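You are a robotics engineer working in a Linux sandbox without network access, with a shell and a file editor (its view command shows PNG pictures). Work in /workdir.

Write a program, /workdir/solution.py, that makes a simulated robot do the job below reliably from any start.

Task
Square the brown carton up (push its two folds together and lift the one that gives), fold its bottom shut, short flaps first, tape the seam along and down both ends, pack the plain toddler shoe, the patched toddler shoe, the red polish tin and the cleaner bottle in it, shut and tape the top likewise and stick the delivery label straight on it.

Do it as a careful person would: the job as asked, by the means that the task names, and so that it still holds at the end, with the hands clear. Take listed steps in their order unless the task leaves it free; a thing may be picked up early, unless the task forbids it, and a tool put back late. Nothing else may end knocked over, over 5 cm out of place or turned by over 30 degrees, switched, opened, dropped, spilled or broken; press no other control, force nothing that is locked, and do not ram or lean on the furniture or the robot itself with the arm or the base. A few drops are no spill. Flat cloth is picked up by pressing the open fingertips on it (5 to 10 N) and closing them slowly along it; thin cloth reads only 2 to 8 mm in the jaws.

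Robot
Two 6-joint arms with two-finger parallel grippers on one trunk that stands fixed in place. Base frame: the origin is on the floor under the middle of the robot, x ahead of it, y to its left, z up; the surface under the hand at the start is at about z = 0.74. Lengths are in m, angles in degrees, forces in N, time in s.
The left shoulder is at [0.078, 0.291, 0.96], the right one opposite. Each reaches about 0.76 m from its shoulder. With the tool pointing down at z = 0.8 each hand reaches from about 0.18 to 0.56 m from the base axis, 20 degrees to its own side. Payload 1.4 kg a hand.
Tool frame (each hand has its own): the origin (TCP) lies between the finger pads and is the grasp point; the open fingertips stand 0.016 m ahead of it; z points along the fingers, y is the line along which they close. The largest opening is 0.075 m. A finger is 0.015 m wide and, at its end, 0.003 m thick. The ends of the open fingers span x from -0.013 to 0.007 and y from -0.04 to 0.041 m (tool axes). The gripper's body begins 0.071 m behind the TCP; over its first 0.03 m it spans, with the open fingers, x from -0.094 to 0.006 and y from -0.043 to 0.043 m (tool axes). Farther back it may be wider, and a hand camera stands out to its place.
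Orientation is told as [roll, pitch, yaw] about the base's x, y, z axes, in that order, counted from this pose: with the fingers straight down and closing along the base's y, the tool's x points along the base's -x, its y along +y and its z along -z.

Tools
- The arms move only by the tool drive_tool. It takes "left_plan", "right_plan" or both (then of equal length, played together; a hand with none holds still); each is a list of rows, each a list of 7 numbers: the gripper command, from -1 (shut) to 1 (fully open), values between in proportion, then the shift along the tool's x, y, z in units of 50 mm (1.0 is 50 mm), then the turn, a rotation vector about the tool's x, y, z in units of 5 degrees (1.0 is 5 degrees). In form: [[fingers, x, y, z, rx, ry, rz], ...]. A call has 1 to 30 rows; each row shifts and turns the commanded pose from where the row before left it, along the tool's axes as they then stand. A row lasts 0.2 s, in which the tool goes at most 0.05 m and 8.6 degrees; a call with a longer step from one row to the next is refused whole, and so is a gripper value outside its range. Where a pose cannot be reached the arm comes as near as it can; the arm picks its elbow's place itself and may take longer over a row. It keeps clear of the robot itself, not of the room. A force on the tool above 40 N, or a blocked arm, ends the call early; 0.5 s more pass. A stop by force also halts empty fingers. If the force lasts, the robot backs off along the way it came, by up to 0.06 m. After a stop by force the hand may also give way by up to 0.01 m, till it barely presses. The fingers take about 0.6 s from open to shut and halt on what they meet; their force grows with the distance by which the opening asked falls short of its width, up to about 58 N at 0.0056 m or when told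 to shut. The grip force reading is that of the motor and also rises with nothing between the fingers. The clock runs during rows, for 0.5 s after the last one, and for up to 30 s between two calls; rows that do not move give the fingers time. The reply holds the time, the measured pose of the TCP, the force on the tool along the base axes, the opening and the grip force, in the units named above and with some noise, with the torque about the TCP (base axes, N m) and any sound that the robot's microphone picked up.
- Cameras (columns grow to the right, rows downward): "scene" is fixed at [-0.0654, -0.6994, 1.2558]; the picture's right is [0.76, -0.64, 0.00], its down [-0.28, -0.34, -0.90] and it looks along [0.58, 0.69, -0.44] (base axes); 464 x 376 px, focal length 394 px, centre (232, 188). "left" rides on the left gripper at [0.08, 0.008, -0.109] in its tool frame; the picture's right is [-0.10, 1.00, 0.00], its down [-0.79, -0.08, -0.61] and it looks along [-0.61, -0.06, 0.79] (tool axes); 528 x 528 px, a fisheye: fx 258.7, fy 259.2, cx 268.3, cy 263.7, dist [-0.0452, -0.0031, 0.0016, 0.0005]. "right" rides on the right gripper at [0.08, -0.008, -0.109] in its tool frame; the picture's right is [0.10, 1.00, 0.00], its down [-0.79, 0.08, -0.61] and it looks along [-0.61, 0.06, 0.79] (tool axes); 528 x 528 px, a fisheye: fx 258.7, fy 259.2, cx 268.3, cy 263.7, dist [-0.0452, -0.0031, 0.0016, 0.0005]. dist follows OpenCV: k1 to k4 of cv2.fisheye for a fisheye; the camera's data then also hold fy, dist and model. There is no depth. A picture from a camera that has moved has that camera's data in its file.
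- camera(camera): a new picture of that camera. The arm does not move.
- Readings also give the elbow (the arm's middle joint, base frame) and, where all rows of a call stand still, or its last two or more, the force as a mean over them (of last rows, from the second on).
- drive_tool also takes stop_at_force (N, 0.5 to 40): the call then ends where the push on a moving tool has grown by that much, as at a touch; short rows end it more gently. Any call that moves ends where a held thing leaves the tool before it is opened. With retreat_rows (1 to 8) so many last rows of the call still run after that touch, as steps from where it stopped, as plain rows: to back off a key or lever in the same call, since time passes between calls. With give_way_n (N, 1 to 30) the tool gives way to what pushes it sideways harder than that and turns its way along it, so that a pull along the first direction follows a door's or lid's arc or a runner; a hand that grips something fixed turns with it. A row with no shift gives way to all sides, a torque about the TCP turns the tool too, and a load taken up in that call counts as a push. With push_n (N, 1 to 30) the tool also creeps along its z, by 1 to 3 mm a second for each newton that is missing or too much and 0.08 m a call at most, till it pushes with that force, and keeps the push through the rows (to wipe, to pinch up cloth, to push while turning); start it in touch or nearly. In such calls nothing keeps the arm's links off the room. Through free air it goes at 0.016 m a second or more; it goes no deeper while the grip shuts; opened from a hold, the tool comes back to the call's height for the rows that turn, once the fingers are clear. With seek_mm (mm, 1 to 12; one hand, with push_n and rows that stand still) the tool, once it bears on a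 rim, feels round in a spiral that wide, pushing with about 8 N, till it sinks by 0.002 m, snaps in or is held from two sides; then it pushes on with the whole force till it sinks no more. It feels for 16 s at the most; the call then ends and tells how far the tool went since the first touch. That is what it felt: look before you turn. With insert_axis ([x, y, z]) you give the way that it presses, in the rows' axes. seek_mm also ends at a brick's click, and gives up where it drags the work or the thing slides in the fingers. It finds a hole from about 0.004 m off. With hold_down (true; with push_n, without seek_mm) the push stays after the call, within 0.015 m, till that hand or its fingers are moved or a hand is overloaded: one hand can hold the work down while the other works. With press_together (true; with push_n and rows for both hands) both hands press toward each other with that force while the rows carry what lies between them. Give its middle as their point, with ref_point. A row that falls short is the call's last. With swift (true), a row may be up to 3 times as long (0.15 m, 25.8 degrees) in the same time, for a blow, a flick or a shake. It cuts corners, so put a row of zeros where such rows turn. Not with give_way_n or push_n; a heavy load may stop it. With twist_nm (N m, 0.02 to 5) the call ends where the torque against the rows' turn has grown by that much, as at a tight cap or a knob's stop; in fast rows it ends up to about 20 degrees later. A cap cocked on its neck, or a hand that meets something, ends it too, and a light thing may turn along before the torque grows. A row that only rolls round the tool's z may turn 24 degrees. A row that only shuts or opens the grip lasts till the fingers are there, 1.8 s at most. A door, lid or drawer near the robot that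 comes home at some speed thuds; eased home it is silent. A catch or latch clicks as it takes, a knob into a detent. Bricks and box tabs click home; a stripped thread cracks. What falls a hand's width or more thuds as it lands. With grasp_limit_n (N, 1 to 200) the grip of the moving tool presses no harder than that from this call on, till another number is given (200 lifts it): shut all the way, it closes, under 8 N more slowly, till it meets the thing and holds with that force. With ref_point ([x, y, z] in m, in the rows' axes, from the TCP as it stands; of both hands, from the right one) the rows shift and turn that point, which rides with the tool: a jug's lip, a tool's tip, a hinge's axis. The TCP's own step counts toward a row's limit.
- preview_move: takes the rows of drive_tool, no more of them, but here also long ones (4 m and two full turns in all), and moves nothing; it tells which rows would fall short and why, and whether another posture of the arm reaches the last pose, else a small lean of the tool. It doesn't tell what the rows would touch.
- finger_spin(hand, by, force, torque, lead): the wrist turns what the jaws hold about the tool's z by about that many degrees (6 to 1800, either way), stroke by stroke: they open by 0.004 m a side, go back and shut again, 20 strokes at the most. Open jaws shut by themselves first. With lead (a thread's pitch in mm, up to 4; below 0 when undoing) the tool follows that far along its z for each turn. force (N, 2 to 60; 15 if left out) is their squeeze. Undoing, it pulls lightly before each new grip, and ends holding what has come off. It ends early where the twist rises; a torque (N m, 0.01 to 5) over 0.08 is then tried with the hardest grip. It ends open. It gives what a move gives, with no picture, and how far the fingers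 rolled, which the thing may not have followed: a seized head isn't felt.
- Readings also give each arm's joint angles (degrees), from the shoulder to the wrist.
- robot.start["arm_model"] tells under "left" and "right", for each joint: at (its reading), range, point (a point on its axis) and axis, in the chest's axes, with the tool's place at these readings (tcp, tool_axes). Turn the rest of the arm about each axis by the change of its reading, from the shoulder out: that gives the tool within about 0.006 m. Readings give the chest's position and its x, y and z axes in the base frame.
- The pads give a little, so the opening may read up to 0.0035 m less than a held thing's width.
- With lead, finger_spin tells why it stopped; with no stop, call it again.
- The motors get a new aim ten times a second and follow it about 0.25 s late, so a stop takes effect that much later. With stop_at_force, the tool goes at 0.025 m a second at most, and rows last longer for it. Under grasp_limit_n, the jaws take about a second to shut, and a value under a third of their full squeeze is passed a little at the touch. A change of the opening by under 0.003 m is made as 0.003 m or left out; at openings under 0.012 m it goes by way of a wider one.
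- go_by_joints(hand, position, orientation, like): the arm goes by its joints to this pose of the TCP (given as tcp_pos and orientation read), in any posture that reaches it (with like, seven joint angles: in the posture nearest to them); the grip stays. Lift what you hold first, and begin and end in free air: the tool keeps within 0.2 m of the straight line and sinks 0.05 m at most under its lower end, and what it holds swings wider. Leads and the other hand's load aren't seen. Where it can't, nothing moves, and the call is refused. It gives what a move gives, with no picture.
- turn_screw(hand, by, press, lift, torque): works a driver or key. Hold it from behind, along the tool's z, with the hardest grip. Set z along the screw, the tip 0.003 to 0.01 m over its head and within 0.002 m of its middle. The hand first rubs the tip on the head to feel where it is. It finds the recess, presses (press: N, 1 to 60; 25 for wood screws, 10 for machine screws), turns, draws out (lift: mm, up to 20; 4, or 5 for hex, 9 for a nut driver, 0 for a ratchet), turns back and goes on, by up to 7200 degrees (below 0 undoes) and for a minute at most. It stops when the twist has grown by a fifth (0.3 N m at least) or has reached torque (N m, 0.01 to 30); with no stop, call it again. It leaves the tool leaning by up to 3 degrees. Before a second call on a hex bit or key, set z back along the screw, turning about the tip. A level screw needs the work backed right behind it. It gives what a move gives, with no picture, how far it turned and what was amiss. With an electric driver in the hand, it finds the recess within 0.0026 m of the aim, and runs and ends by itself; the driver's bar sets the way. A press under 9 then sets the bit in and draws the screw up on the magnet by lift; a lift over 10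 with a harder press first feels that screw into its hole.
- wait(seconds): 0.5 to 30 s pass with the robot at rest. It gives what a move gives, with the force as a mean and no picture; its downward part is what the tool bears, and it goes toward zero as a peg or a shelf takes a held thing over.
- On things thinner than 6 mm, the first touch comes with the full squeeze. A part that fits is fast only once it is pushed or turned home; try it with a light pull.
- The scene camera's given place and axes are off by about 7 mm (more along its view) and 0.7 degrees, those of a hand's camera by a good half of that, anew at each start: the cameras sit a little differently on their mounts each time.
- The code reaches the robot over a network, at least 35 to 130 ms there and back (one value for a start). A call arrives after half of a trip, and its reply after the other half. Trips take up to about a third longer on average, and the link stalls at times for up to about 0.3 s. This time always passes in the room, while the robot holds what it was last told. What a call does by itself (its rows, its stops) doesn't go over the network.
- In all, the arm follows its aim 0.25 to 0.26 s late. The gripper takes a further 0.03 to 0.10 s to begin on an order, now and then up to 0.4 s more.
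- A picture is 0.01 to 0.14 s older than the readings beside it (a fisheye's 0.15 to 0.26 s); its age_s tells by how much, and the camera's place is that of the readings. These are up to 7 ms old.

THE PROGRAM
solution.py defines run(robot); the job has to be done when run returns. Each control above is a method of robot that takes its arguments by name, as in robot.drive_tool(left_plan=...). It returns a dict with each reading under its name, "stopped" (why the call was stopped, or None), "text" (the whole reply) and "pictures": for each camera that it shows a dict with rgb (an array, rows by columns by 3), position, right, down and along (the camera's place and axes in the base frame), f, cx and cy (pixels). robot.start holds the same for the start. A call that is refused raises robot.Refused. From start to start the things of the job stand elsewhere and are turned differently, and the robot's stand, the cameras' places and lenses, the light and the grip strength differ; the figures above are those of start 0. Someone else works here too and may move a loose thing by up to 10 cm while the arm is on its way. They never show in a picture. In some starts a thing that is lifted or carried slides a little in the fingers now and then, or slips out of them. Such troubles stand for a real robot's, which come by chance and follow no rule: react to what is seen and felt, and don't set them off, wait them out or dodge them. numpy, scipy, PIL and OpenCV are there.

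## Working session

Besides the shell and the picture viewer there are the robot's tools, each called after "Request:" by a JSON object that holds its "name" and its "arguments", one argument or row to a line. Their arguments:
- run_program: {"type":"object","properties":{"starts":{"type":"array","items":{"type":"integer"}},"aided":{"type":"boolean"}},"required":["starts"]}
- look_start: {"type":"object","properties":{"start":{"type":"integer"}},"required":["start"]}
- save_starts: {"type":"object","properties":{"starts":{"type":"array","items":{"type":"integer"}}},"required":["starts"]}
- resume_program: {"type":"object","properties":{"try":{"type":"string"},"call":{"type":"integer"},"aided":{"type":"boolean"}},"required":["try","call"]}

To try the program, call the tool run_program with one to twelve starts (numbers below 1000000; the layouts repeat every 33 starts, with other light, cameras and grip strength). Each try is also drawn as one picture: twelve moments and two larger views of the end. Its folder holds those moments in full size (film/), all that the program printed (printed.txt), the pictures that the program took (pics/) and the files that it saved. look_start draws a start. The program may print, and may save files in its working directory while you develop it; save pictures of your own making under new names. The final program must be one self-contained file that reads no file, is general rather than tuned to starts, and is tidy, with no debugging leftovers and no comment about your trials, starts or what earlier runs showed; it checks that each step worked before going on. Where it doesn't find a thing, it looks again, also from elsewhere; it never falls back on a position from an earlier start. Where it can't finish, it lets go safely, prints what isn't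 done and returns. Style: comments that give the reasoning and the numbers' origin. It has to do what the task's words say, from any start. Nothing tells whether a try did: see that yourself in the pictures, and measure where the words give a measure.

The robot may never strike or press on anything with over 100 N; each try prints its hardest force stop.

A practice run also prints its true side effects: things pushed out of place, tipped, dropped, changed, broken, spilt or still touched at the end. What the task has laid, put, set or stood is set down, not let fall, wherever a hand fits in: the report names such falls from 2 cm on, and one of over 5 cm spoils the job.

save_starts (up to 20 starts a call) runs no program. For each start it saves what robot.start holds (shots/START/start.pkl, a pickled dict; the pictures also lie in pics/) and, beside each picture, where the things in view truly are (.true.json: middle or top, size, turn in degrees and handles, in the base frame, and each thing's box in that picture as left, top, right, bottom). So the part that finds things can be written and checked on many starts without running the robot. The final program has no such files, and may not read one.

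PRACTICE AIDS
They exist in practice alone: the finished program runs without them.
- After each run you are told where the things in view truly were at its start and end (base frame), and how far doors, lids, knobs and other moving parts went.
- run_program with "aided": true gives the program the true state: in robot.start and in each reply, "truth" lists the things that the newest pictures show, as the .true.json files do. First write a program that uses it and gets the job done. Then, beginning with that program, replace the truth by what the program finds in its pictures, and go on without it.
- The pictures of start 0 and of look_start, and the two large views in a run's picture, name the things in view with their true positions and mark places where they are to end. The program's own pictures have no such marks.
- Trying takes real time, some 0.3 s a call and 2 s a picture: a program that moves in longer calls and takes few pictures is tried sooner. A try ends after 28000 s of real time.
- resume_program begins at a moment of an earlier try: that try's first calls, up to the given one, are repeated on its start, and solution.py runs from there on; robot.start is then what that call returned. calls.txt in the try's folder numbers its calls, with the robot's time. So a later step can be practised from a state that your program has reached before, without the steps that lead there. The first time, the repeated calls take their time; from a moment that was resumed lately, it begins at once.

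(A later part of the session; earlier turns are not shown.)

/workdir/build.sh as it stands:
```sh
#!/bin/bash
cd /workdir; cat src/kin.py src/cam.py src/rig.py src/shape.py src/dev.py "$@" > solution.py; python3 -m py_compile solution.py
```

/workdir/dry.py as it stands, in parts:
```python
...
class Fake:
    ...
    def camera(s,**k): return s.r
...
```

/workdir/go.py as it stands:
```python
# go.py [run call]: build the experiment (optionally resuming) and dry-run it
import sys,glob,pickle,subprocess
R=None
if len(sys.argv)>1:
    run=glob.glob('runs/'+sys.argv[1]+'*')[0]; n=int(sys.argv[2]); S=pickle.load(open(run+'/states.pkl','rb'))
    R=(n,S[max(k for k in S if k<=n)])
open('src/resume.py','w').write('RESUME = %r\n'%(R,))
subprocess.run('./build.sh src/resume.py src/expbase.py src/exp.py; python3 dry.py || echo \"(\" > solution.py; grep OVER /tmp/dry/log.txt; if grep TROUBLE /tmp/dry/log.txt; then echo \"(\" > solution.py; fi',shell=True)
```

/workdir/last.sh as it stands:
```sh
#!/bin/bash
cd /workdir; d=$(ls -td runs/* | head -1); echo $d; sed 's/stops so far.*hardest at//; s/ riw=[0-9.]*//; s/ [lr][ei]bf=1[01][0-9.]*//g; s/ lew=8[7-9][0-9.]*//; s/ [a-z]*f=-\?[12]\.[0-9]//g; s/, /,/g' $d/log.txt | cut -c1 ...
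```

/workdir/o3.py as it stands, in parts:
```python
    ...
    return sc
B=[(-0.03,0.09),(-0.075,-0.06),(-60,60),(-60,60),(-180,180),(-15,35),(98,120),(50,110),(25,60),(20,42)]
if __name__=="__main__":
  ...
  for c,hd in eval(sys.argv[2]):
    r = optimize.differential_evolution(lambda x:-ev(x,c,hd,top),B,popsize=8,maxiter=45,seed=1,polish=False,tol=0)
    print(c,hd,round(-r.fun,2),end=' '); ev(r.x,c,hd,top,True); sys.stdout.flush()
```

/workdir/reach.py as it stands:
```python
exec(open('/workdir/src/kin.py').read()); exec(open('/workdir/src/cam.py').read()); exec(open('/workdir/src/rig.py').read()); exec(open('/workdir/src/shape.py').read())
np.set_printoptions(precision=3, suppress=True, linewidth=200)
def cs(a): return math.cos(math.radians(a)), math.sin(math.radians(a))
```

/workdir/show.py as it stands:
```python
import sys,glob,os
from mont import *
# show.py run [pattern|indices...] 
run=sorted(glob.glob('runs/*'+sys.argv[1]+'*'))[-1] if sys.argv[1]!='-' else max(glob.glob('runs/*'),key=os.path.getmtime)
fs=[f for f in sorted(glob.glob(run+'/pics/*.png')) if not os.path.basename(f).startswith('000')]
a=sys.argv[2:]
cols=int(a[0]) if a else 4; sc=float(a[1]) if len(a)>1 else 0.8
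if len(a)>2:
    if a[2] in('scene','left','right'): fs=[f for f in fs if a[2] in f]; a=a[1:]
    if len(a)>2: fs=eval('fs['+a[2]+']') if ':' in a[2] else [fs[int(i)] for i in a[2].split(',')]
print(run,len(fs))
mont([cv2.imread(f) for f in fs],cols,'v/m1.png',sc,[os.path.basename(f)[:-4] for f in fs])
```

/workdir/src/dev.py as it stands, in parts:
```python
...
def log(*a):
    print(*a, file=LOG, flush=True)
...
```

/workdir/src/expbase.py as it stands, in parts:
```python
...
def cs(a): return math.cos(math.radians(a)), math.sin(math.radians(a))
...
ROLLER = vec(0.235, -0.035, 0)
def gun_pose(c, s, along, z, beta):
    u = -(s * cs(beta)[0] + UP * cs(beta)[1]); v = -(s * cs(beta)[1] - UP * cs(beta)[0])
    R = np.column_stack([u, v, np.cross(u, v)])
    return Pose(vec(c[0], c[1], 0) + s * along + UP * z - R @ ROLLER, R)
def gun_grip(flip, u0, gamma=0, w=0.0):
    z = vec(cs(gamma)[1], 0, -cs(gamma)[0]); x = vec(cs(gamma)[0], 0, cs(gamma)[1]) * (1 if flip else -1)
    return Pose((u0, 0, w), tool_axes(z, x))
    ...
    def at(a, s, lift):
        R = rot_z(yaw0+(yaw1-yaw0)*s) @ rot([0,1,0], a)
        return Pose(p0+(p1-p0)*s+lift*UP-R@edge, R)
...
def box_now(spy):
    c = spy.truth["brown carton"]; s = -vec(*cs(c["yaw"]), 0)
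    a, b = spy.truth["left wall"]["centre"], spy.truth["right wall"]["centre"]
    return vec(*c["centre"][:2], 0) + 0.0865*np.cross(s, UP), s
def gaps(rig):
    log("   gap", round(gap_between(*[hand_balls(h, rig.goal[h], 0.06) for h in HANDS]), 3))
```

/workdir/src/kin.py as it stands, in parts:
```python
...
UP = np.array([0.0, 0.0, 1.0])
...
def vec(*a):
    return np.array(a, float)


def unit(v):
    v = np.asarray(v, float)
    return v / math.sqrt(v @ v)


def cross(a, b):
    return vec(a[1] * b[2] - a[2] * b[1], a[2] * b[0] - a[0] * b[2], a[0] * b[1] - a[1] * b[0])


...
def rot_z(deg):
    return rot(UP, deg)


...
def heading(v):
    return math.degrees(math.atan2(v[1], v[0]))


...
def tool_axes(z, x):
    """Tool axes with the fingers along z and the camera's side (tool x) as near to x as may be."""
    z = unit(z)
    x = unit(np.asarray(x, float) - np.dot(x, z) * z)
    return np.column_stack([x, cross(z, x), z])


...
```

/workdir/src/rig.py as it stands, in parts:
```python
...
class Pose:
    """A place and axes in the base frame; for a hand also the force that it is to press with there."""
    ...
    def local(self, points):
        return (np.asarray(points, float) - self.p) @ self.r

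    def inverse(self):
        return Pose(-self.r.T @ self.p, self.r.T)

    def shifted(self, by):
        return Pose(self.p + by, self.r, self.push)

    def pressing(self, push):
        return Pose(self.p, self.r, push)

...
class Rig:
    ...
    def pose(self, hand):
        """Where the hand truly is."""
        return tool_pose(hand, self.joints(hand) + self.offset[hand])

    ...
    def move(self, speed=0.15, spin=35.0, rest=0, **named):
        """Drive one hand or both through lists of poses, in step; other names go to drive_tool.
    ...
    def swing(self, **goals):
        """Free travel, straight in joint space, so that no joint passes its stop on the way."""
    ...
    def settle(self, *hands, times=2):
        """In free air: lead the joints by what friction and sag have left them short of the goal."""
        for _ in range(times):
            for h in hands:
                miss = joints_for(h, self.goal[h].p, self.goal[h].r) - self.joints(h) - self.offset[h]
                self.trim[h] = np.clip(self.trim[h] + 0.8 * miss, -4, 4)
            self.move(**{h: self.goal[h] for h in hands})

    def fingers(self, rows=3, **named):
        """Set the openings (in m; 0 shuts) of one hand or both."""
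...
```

View /workdir/v/m1.png

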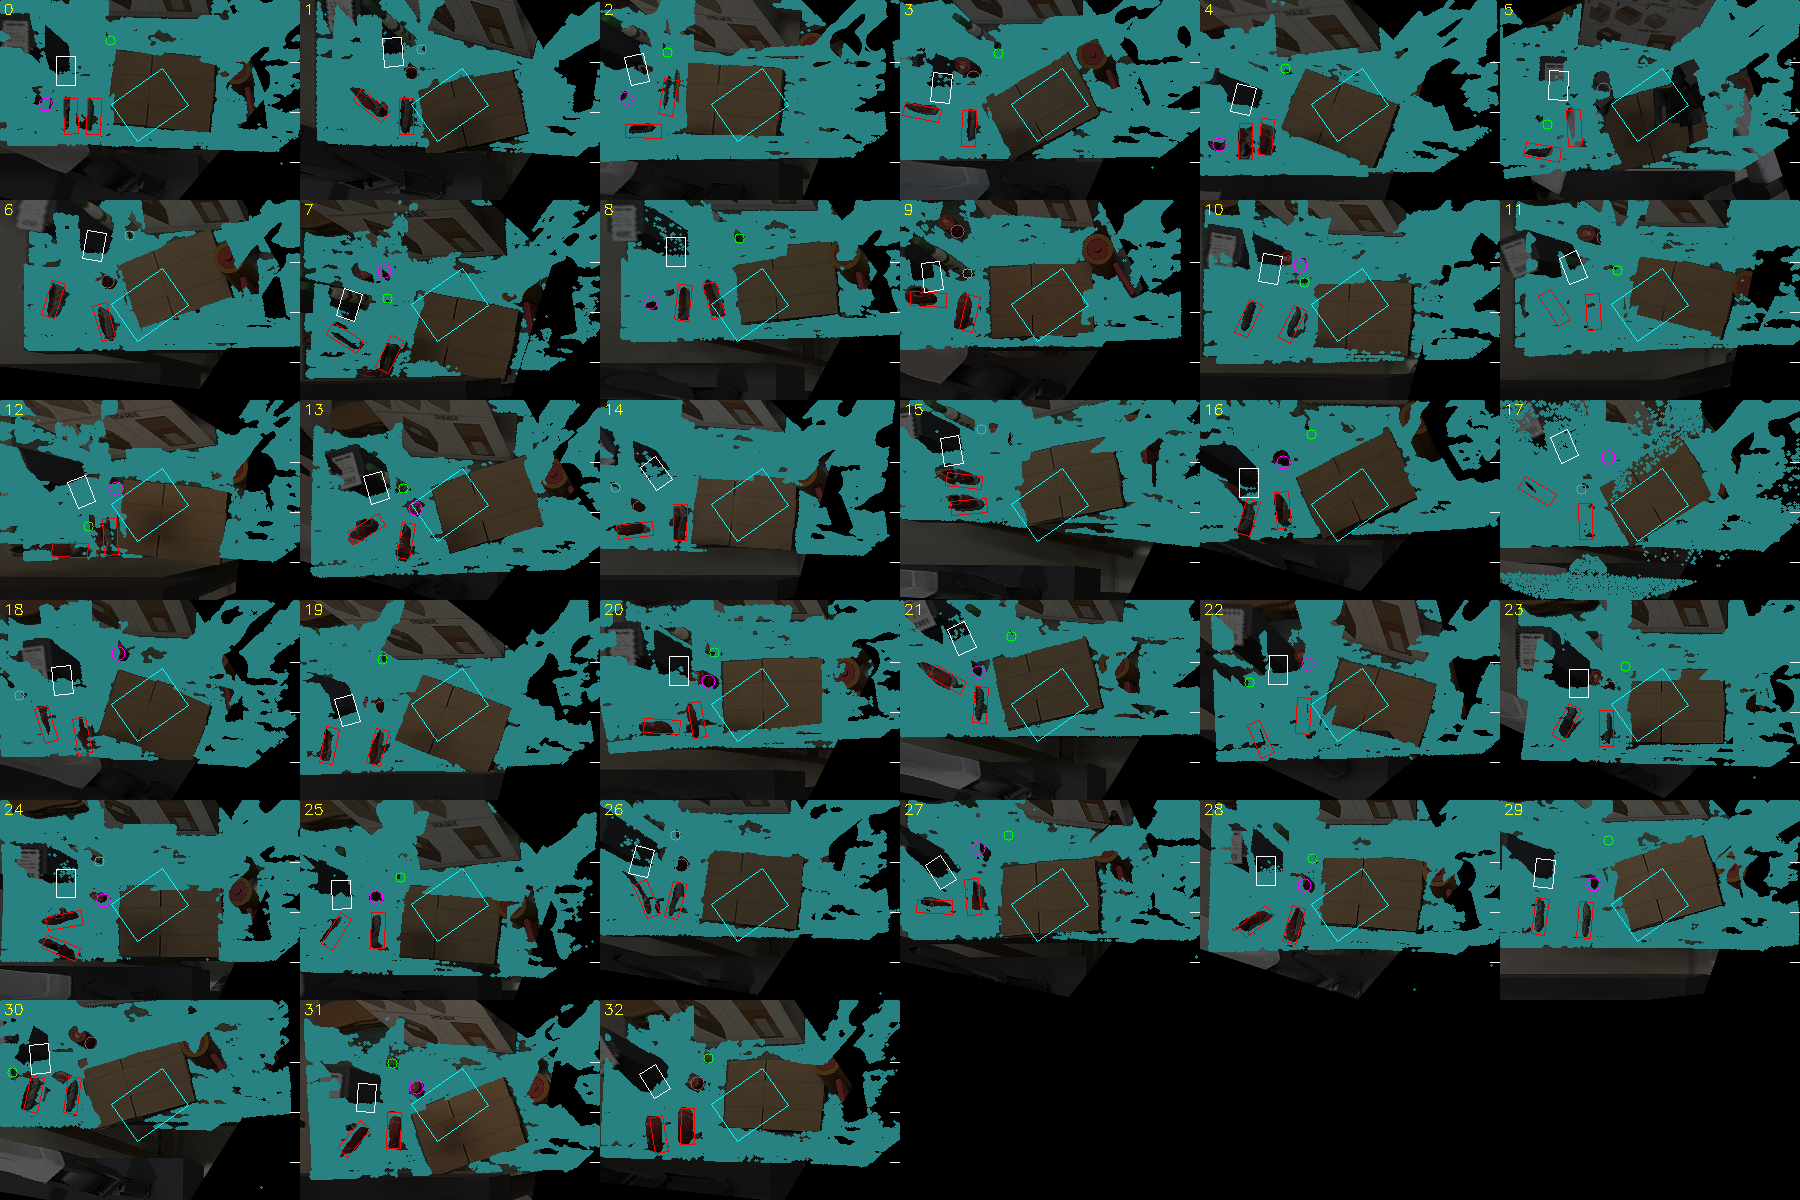

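```bash
cd /workdir; sed -i 's/^B=\[(-0.03,0.09),(-0.075,-0.06),(-60,60),(-60,60),(-180,180),(-15,35),(98,120),(50,110),(25,60),(20,42)\]/B=[(0.035,0.04),(-0.071,-0.07),(-45,45),(-45,45),(-180,180),(-0.1,0.1),(100,105),(60,100),(35,60),(30,42)]/' o3.py
time (python3 o3.py .939 "[((.42,-.18),115),((.42,-.18),125),((.42,-.18),135),((.46,-.18),125),((.42,-.22),125)]" > /tmp/a & python3 o3.py .86 "[((.42,-.18),115),((.42,-.18),125),((.42,-.18),135),((.46,-.18),125),((.42,-.22),125)]" > /tmp/b; wait); cat /tmp/a /tmp/b
```

```text
(0.42, -0.18) 115 0.65 [  0.04   -0.071 -39.861  25.129 127.752  -0.074 100.69   96.898  53.162  30.043] mL 16 mR [37. 37. 46. 44. 42. 45. 30. 38.] gaps [180. 174. 123.  75.  19.  16.  16.  30.] gl 8
(0.42, -0.18) 125 1.71 [  0.04   -0.071 -42.974  33.771 -21.758   0.051 101.189  82.312  54.737  34.686] mL 18 mR [29. 29. 44. 43. 39. 40. 30. 28.] gaps [181. 175. 116.  64.  43.  52.  43.  43.] gl 20
(0.42, -0.18) 135 2.0 [  0.04   -0.071 -33.468  29.09   -8.712   0.041 102.598  97.671  57.256  36.257] mL 16 mR [22. 22. 27. 39. 40. 35. 18. 20.] gaps [181. 170. 119.  70.  50.  54.  73.  50.] gl 24
(0.46, -0.18) 125 1.07 [  0.04   -0.071 -44.618  38.267 102.034   0.001 102.504  60.53   53.132  32.518] mL 9 mR [31. 31. 46. 42. 40. 42. 29. 31.] gaps [181. 175. 117.  72.  38.  27.  27.  27.] gl 13
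(0.42, -0.22) 125 1.67 [  0.039  -0.071 -43.977  30.252 -16.048  -0.035 102.773  79.511  48.032  30.533] mL 13 mR [24. 24. 38. 41. 35. 34. 22. 22.] gaps [181. 175. 113.  58.  42.  52.  51.  42.] gl 20
(0.42, -0.18) 115 0.9 [  0.037  -0.071 -32.484  26.488 125.343  -0.085 104.285  69.2    48.115  30.084] mL 9 mR [28. 36. 27. 23. 26. 36. 12. 23.] gaps [177. 171. 105.  41.  24.  30.  24.  23.] gl 11
(0.42, -0.18) 125 1.54 [  0.04   -0.07  -42.416  40.289 -12.604   0.1   102.686  62.78   52.511  42.   ] mL 18 mR [29. 29. 26. 21. 20. 25. 12. 18.] gaps [181. 175. 101.  73.  52.  61.  64.  59.] gl 19
(0.42, -0.18) 135 0.89 [  0.038  -0.07  -25.178  39.064  46.845   0.1   101.567  80.403  52.957  41.626] mL 8 mR [22. 22. 33. 28. 19. 17.  9.  7.] gaps [178. 172. 120.  73.  51.  57.  60.  57.] gl 21
(0.46, -0.18) 125 1.64 [  0.039  -0.071 -44.702  37.853 -27.163   0.093 104.928  60.658  53.417  41.898] mL 15 mR [30. 30. 31. 26. 25. 28. 13. 21.] gaps [180. 175.  89.  49.  44.  49.  43.  41.] gl 20
(0.42, -0.22) 125 1.23 [  0.036  -0.071 -41.465  23.993  -6.699   0.1   101.541  84.758  40.738  41.999] mL 19 mR [24. 24. 35. 25. 16. 19. 10. 10.] gaps [177. 171. 113.  55.  38.  34.  51.  38.] gl 21
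real	0m31.304s
user	1m1.493s
sys	0m0.121s
```

```bash
cd /workdir; sed -i 's/^B=\[.*/B=[(0.03,0.09),(-0.072,-0.07),(-60,60),(-60,60),(-180,180),(-0.1,0.1),(100,105),(70,90),(35,60),(25,42)]/; s/maxiter=45/maxiter=80/' o3.py; python3 o3.py .939 "[((.403,-.157),107)]"
```

```text
(0.403, -0.157) 107 0.71 [  0.089  -0.072 -43.077  25.432 122.629   0.04  104.965  79.75   45.692  32.696] mL 21 mR [37. 44. 43. 42. 45. 32. 27. 34.] gaps [227. 222. 166. 111.  37.  18.  18.  19.] gl 9
```

```bash
cd /workdir; cat >> src/expbase.py <<'EOF'
def tape(spy, rig, top, d, held=False):
    c, s = box_now(spy); r = 0.0125; f = np.cross(UP, s)
    R = tool_axes(-UP*cs(40)[0]-s*cs(40)[1], s)
    P = lambda al, dz, N=0: Pose(c+al*s+(top+dz)*UP-R@vec(0.001,0,0.016), R).pressing(-N*UP)
    g = gun_grip(1, 0.035, w=0.0); rig.point["right"] = g.local(ROLLER)
    def T(al, z, beta, push=(0,0)): return (gun_pose(c, s, al, top+z, beta) @ g).shifted(-d).pressing(push[0]*s-push[1]*UP)
    def go(*a, **k):
        rig.move(speed=0.025, spin=15, right=T(*a), **k); x = (rig.pose("right") @ g.inverse()).at(ROLLER)+d-c
        log("   ", np.round(a[:3],3), np.round(a[3:],1), "roller", np.round(1000*vec(x@s, x@f, x[2]-top)))
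    rig.move(right=[T(-0.17, 0.0, 102), T(-0.16,-0.055,102)])
    go(-0.124-r,-0.055,102); go(-0.124-r,-0.055,102,(4.5,0)); go(-0.124-r,-0.015,102,(4.5,-2)); go(-0.124-r,-0.002,102,(4,-1))
    go(-0.133,0.007,100,(4,2)); go(-0.122,r,97,(2,5)); go(-0.10,r,92,(2,7))
    R2 = tool_axes(unit(-UP-0.9*s+0.67*f), rot_z(-20)@s)
    P2 = lambda dz, N=0: Pose(c+0.04*s-0.063*f+(top+dz)*UP-R2@vec(0.001,0,0.016), R2).pressing(-N*UP)
    rig.move(speed=0.06, left=[P(0.01, 0.0, 8), P(0.01, 0.005, 0), P(0.02, 0.025, 0)]); rig.fingers(left=0)
    rig.move(speed=0.06, left=[P2(0.025), P2(0.0), P2(0, 13)])
    for al, beta in ((-0.05,78),(0.03,62),(0.10,48)): go(al,r,beta,(2,7)); gaps(rig)
    spy.camera(camera="scene")
    go(0.124, r, 42, (1, 6)); go(0.138, 0.004, 39, (0, 5)); go(0.140, -0.008, 37, (0, 3)); go(0.1365, -0.010, 37, (-5, 2))
    go(0.1365, -0.03, 37, (-5, 2)); go(0.1365, -0.055, 37, (-5, 2)); gaps(rig); spy.camera(camera="scene")
    for be in (44, 50, 56): go(0.1365, -0.055, be, (-5, 0))
    go(0.1365, -0.055, 50); go(0.17, -0.05, 50); gaps(rig)
    rig.move(speed=0.06, left=[P2(0.0), P2(0.03), P2(0.03).shifted(0.12*s-0.10*f)])
    rig.move(right=[T(0.18,0.04,55), T(0.0,0.05,70), T(-0.15,0.05,90)])
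    RB = tool_axes(-s*cs(40)[0]-UP*cs(40)[1], s); rig.swing(left=Pose(c+0.22*s+(top+0.0)*UP, RB)); rig.fingers(left=0.075)
    spy.camera(camera="scene"); spy.camera(camera="left")
EOF
cat > src/exp.py <<'EOF'
def exp(spy, rig):
    c, s = box_now(spy); top = 0.939
    rig.move(right=rig.goal["right"].shifted(-0.05*s+0.06*UP))
    def P(c, s, dz, N=0):
        R = tool_axes(-UP*cs(40)[0]-s*cs(40)[1], s); return Pose(c+0.01*s+(top+dz)*UP-R@vec(0.001,0,0.016), R).pressing(-N*UP)
    rig.fingers(left=0.062)
    rig.swing(left=P(c, s, 0.075)); rig.settle("left", times=1)
    rig.move(speed=0.04, rest=2, left=[P(c, s, 0.05), P(c, s, 0.025, 7), P(c, s, 0.0, 10)])
    c1 = vec(0.425,-0.175,0); s1 = vec(*cs(135),0)
    rig.move(speed=0.03, spin=10, rest=2, left=P(c1, s1, 0.0, 8)); spy.camera(camera="scene")
    c, s = box_now(spy); log(c, heading(s))
    rig.move(speed=0.03, rest=2, left=P(c, s, -0.001, 15)); spy.camera(camera="scene")
    if "Dry" in type(spy.robot).__name__: spy.truth["brown carton"] = dict(centre=c1+0.0865*vec(*cs(215),0), yaw=-55)
    tape(spy, rig, top, vec(0.0073,0.002,0.0112))
EOF
cat dry.py | head -40; python3 go.py 039 165; grep gap /tmp/dry/log.txt | tr '\n' ' '
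```

```text
# dry-run against an ideal kinematic robot (checks reach and row limits only)
import pickle,sys,os,numpy as np,copy,glob
src=open('/workdir/solution.py').read()
start=pickle.load(open('/workdir/shots/0/start.pkl','rb'))
import json
start['truth']=sum([ (lambda j: j if isinstance(j,list) else j.get('things',[]))(json.load(open(f))) for f in glob.glob('/workdir/shots/0/**/*.true.json',recursive=True)],[])
os.makedirs('/tmp/dry',exist_ok=True); os.chdir('/tmp/dry')
ns={}; exec(compile(src,'/workdir/solution.py','exec'),ns); K=type('K',(),{k:staticmethod(v) if callable(v) and not isinstance(v,type) else v for k,v in ns.items() if not k.startswith('__')})
class Fake:
    class Refused(Exception): pass
    def __init__(s): s.start=start; s.r=dict(start); s.r['text']=''; s.r['stopped']=None; s.P={h:K.Pose(start[h+'_tcp_pos'],K.from_rpy(start[h+'_orientation'])) for h in K.HANDS}; s.n=0
    def camera(s,**k): return s.r
    def wait(s,**k): return s.r
    def drive_tool(s,**k):
        s.r=dict(s.r); s.n+=1
        for h in K.HANDS:
            for row in k.get(h+'_plan',[]):
                row=np.array(row); assert np.linalg.norm(row[1:4])<=1 and np.linalg.norm(row[4:])<=8.6/5,row
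                s.P[h]=s.P[h]@K.Pose(row[1:4]*0.05,K.Rotation.from_rotvec(np.radians(row[4:]*5)).as_matrix()); s.r[h+'_opening']=(row[0]+1)*0.0375
            s.r[h+'_tcp_pos']=s.P[h].p; s.r[h+'_orientation']=K.to_rpy(s.P[h].r); s.r[h+'_joint angles']=np.insert(K.joints_for(h,s.P[h].p,s.P[h].r),2,0)
        return s.r
if ns.get('RESUME'):
    st=ns['unflat'](pickle.loads(ns['RESUME'][1]))
    for h in K.HANDS: start[h+'_tcp_pos']=st['aim'][h].p; start[h+'_orientation']=K.to_rpy(st['aim'][h].r)
    start['truth']=list(st.get('_truth',{}).values())
f=Fake(); ns['run'](f); print('dry ok',f.n)
dry ok 17
TROUBLE the left hand cannot reach [ 0.447 -0.097  0.976] None
```

```bash
cd /workdir; cat src/dev.py | head -61; sed -i 's/"Dry" in type/"Fake" in type/; s/spy.truth\["brown carton"\] = dict(centre=c1+0.0865\*vec(\*cs(215),0), yaw=-55)/spy.truth["brown carton"] = dict(centre=c1+0.0865*vec(*cs(215),0), yaw=-55); spy.frozen = True/' src/exp.py; python3 go.py 039 165; grep gap /tmp/dry/log.txt | tr '\n' ' '
```

```text
# ---- development only ----
import pickle
np.set_printoptions(precision=4, suppress=True, linewidth=200)
LOG = open("log.txt", "w")
def log(*a):
    print(*a, file=LOG, flush=True)
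JLOG = []; STATES = {}
def flat(x):
    if isinstance(x, Pose): return ("__pose", x.p, x.r, x.push)
    if isinstance(x, dict): return {k: flat(v) for k, v in x.items()}
    if isinstance(x, list): return [flat(v) for v in x]
    return x
def unflat(x):
    if isinstance(x, tuple) and len(x) == 4 and isinstance(x[0], str) and x[0] == "__pose": return Pose(*x[1:])
    if isinstance(x, dict): return {k: unflat(v) for k, v in x.items()}
    if isinstance(x, list): return [unflat(v) for v in x]
    return x
class Spy:
    verbose = True
    def __init__(s, robot):
        s.robot, s.start, s.Refused, s.n, s.truth, s.rig = robot, robot.start, robot.Refused, 0, {}, None
        s.note(robot.start)
    def note(s, r):
        s.now = {t["name"].replace("brown carton ", ""): t for t in r.get("truth") or []}
        s.truth.update(s.now)
    def angles(s):
        out = ""
        for n, t in sorted(s.now.items()):
            if "now" in t and (abs(t["now"]) > 1 and n != "back wall"): out += " %s=%g" % ("".join(w[:2] if i == 0 else w[0] for i, w in enumerate(n.split())), t["now"])
        c = s.now.get("brown carton")
        if c: out += " C%s y%.0f t%.0f" % (c["centre"], c["yaw"], c["tilt"])
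        return out
    def __getattr__(s, name):
        def call(**k):
            r = getattr(s.robot, name)(**k); s.n += 1; s.note(r)
            if name == "camera":
                log("#%d cam %s" % (s.n, k["camera"]), s.angles())
            else:
                if name == "wait": k = {"left_plan": 1, "right_plan": 1}
                t = "#%d t%.0f" % (s.n, r["clock"])
                for h in HANDS:
                    if h + "_plan" in k:
                        t += " %s%s F%s o%.0f" % (h[0].upper(), np.round(r[h + "_tcp_pos"], 3).tolist(), np.round(r[h + "_ft_force"]).astype(int).tolist(), r[h + "_opening"] * 1000)
                        if s.rig: t += " e%s" % np.round((r[h + "_tcp_pos"] - s.rig.aim[h].p) * 1000).astype(int).tolist()
                if s.rig:
                    for h in HANDS:
                        a = s.rig.aim[h]
                        JLOG.append((s.n, h, joints_for(h, a.p, a.r), np.delete(r[h + "_joint angles"], 2), r.get(h + "_mean force", r[h + "_ft_force"]), r[h + "_ft_torque"]))
                    pickle.dump(JLOG, open("jlog.pkl", "wb"))
                    pass
                extra = [l for l in r["text"].split("\n") if not l.startswith(("clock", "left_", "right_", "chest", "left joints", "right joints", "truth"))]
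                log(t, *[e[:110] for e in extra], s.angles() if s.verbose else "")
            if s.rig:
                STATES[s.n] = pickle.dumps(flat({**{k: v for k, v in s.rig.__dict__.items() if k not in ("robot", "reply")}, "_truth": s.truth}))
                pickle.dump(STATES, open("states.pkl", "wb"))
            return r
        return call
def save_state(name, **k):
    pickle.dump(k, open(name + ".pkl", "wb"))
dry ok 36
   gap 0.09    gap 0.087    gap 0.06    gap 0.075    gap 0.063 
```

Request:
{"name": "resume_program", "arguments": {
  "try": "runs/039_start0",
  "call": 165,
  "aided": true
}}

```text
start 0: the program ran to its end; ended at 399 s after 19 calls; force stops 0; side effects: parcel gun is still touched; picture: runs/045_start0/film.png
truly, at the start (base frame, m): plain toddler shoe middle [0.385, 0.166, 0.761], turned -88.0 degrees; brown carton inside top [0.426, -0.129, 0.828], turned -95.0 degrees; patched toddler shoe middle [0.385, 0.074, 0.761], turned -91.0 degrees; red polish tin middle [0.431, 0.267, 0.752], turned 167.0 degrees; cleaner bottle middle [0.687, 0.007, 0.784], turned 69.0 degrees; delivery label middle [0.565, 0.185, 0.815], turned -90.0 degrees; brown carton left bottom flap middle [0.384, -0.089, 0.749], turned to 0.0 degrees (shut 90.0, open 0.0); brown carton front bottom flap middle [0.377, -0.124, 0.742], turned to 0.0 degrees (shut 90.0, open 0.0); brown carton left wall middle [0.479, -0.098, 0.749], turned to 2.0 degrees (shut 90.0, open 0.0); brown carton back bottom flap middle [0.361, -0.293, 0.752], turned to 0.0 degrees (shut 90.0, open 0.0); brown carton right bottom flap middle [0.362, -0.328, 0.745], turned to -0.0 degrees (shut 90.0, open 0.0); label feeder middle [0.591, 0.185, 0.777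], turned -90.0 degrees; brown carton back wall middle [0.459, -0.302, 0.752], turned to 178.0 degrees (shut 90.0, open 0.0); brown carton left top flap middle [0.573, -0.107, 0.749], turned to 0.0 degrees (shut 90.0, open 0.0); brown carton right wall middle [0.456, -0.337, 0.745], turned to 2.0 degrees (shut 90.0, open 0.0); brown carton front top flap middle [0.574, -0.142, 0.742], turned to 0.0 degrees (shut 90.0, open 0.0)
truly, at the end (base frame, m): brown carton middle [0.293, -0.145, 0.881], turned -73.0 degrees; plain toddler shoe middle [0.385, 0.166, 0.761], turned -88.0 degrees; brown carton inside top [0.376, -0.119, 0.931], turned -73.0 degrees; patched toddler shoe middle [0.385, 0.074, 0.761], turned -91.0 degrees; cleaner bottle middle [0.687, 0.007, 0.784], turned 69.0 degrees; delivery label middle [0.565, 0.185, 0.815], turned -90.0 degrees; brown carton back bottom flap middle [0.42, -0.113, 0.94], turned to 86.2 degrees (shut 90.0, open 0.0); brown carton front bottom flap middle [0.335, -0.132, 0.937], turned to 90.6 degrees (shut 90.0, open 0.0); red tape gun middle [0.431, -0.311, 1.069], turned 151.0 degrees; brown carton right bottom flap middle [0.402, -0.198, 0.923], turned to 103.4 degrees (shut 90.0, open 0.0); brown carton left bottom flap middle [0.352, -0.046, 0.923], turned to 104.2 degrees (shut 90.0, open 0.0); brown carton back wall middle [0.461, -0.1, 0.881], turned to 92.3 degrees (shut 90.0, open 0.0); brown carton right wall middle [0.413, -0.239, 0.881], turned to 87.7 degrees (shut 90.0, open 0.0); brown carton left wall middle [0.342, -0.006, 0.881], turned to 87.7 degrees (shut 90.0, open 0.0); brown carton back top flap middle [0.462, -0.1, 0.783], turned to -0.8 degrees (shut 90.0, open 0.0); brown carton right top flap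 middle [0.413, -0.239, 0.787], turned to 0.0 degrees (shut 90.0, open 0.0)
truly, parts that move: brown carton left bottom flap turns from 90 (shut) to 0 (open) degrees: 0 at the start, 0 to 109 on the way, 104.2 at the end; brown carton front bottom flap turns from 90 (shut) to 0 (open) degrees: 0 at the start, 0 to 90.6 on the way, 90.6 at the end; brown carton left wall turns from 90 (shut) to 0 (open) degrees: 2 at the start, 2 to 91 on the way, 87.7 at the end; brown carton back bottom flap turns from 90 (shut) to 0 (open) degrees: 0 at the start, 0 to 86.2 on the way, 86.2 at the end; brown carton right bottom flap turns from 90 (shut) to 0 (open) degrees: -0 at the start, -0 to 109.1 on the way, 103.4 at the end; brown carton back wall turns from 90 (shut) to 0 (open) degrees: 178 at the start, 89 to 178 on the way, 92.3 at the end; brown carton left top flap turns from 90 (shut) to 0 (open) degrees: 0 at the start, 0 to 1.2 on the way, 1.2 at the end; brown carton right wall turns from 90 (shut) to 0 (open) degrees: 2 at the start, 2 to 91 on the way, 87.7 at the end
```

```bash
cd /workdir; F="tail -n 80" W=200 ./last.sh | grep -v gap | sed -E 's/ (ba|fr|le|ri)(tf|w)=[0-9.]+//g; s/ (le|ri)bf=[0-9.]+//g' | cut -c1-135; python3 - <<'EOF'
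import cv2,glob,numpy as np
r=sorted(glob.glob('runs/*'))[-1]
fs=sorted(glob.glob(r+'/pics/*_scene.png'))[-4:]
ims=[cv2.resize(cv2.imread(f)[40:320,110:400],None,fx=1.3,fy=1.3,interpolation=cv2.INTER_CUBIC) for f in fs]
f=sorted(glob.glob(r+'/pics/*_left.png'))[-1]
im=cv2.imread(f); im=np.clip((im/255.)**0.7*255,0,255).astype(np.uint8)
ims.append(cv2.resize(im,(364,364)))
cv2.imwrite('v/m1.png',np.hstack(ims))
EOF
```

```text
runs/045_start0
#166 t368 R[0.5,-0.461,1.14] F[-4,5,-6] o22 e[-1,-2,-12]  babf=43.2 frbf=47.8 C[0.323,-0.182,0.881] y-73 t90
#167 t369 L[0.422,-0.017,1.054] F[-2,1,-1] o62 e[1,1,0]  babf=43.2 frbf=47.8 C[0.323,-0.182,0.881] y-73 t90
#168 t372 L[0.404,-0.138,1.032] F[-2,2,-2] o62 e[-1,1,0]  babf=43.2 frbf=47.8 C[0.323,-0.182,0.881] y-73 t90
#169 t373 L[0.404,-0.14,1.035] F[-5,7,-4] o62 e[-1,1,3]  babf=43.2 frbf=47.8 C[0.323,-0.182,0.881] y-73 t90
#170 t376 L[0.409,-0.138,0.964] F[2,0,12] o62 e[15,-15,21]  babf=79.9 frbf=87.5 C[0.314,-0.186,0.881] y-72 t90
#171 t380 L[0.416,-0.156,0.963] F[-3,6,8] o63 e[11,-5,18]  babf=83.3 frbf=89.5 C[0.32,-0.199,0.881] y-72 t90
#172 cam scene  babf=83.3 frbf=89.5 C[0.32,-0.199,0.881] y-72 t90
[ 0.4023 -0.1723  0.    ] 108.00000000000001
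#173 t382 L[0.406,-0.147,0.959] F[-1,3,10] o63 e[22,-18,24]  babf=86.1 frbf=90.6 C[0.313,-0.191,0.881] y-72 t90
#174 cam scene  babf=86.1 frbf=90.6 C[0.313,-0.191,0.881] y-72 t90
#175 t383 R[0.457,-0.387,1.068] F[0,-1,-1] o22 e[-5,-1,-14]  babf=86.1 frbf=90.6 C[0.313,-0.191,0.881] y-72 t90
#176 t385 R[0.453,-0.366,1.071] F[2,-2,-4] o22 e[-2,-3,-12]  babf=86.1 frbf=90.6 C[0.313,-0.191,0.881] y-72 t90
    [ -0.136  -0.055 102.   ] [] roller [-139.   -0.  -54.]
#177 t386 R[0.451,-0.364,1.068] F[3,-4,-6] o22 e[2,-15,-5] heard: rip  babf=86.2 frbf=90.6 C[0.313,-0.191,0.881] y-72 t90
    [ -0.136  -0.055 102.   ] [[4.5 0. ]] roller [-133.    3.  -56.]
#178 t388 R[0.454,-0.365,1.109] F[1,-3,-6] o22 e[5,-15,-8] heard: rip  babf=86.2 frbf=90.6 C[0.313,-0.191,0.881] y-72 t90
    [ -0.136  -0.015 102.   ] [[ 4.5 -2. ]] roller [-133.   -1.  -14.]
#179 t390 R[0.452,-0.364,1.122] F[2,-1,-7] o22 e[3,-14,-8]  babf=86.2 frbf=90.6 C[0.313,-0.191,0.881] y-72 t90
    [ -0.136  -0.002 102.   ] [[ 4 -1]] roller [-133.    1.   -2.]
#180 t391 R[0.448,-0.356,1.13] F[1,-4,-6] o22 e[3,-14,-5] heard: rip  babf=86.2 frbf=90.6 C[0.313,-0.191,0.881] y-72 t90
    [ -0.133   0.007 100.   ] [[4 2]] roller [-130.    4.    3.]
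#181 t393 R[0.443,-0.34,1.136] F[2,-5,-4] o22 e[2,-12,-6]  babf=86.2 frbf=90.6 C[0.313,-0.191,0.881] y-72 t90
    [-0.122  0.012 97.   ] [[2 5]] roller [-130.    7.    3.]
#182 t395 R[0.431,-0.312,1.141] F[5,-6,-1] o22 e[3,-22,2]  babf=86.2 frbf=90.6 C[0.313,-0.191,0.881] y-72 t90
    [-0.1    0.012 92.   ] [[2 7]] roller [-130.    8.    2.]
#183 t398 L[0.393,-0.139,0.98] F[-1,2,-3] o62 e[1,0,-3]  babf=86.2 frbf=90.6 C[0.293,-0.145,0.881] y-73 t90
#184 t399 L[0.393,-0.14,0.982] F[1,-1,0] o0 e[1,0,-1]  babf=86.2 frbf=90.6 C[0.293,-0.145,0.881] y-73 t90
TROUBLE the left hand cannot reach [ 0.435 -0.104  0.976] NoneTraceback (most recent call last):
  File "<stdin>", line 5, in <module>
IndexError: list index out of range
```

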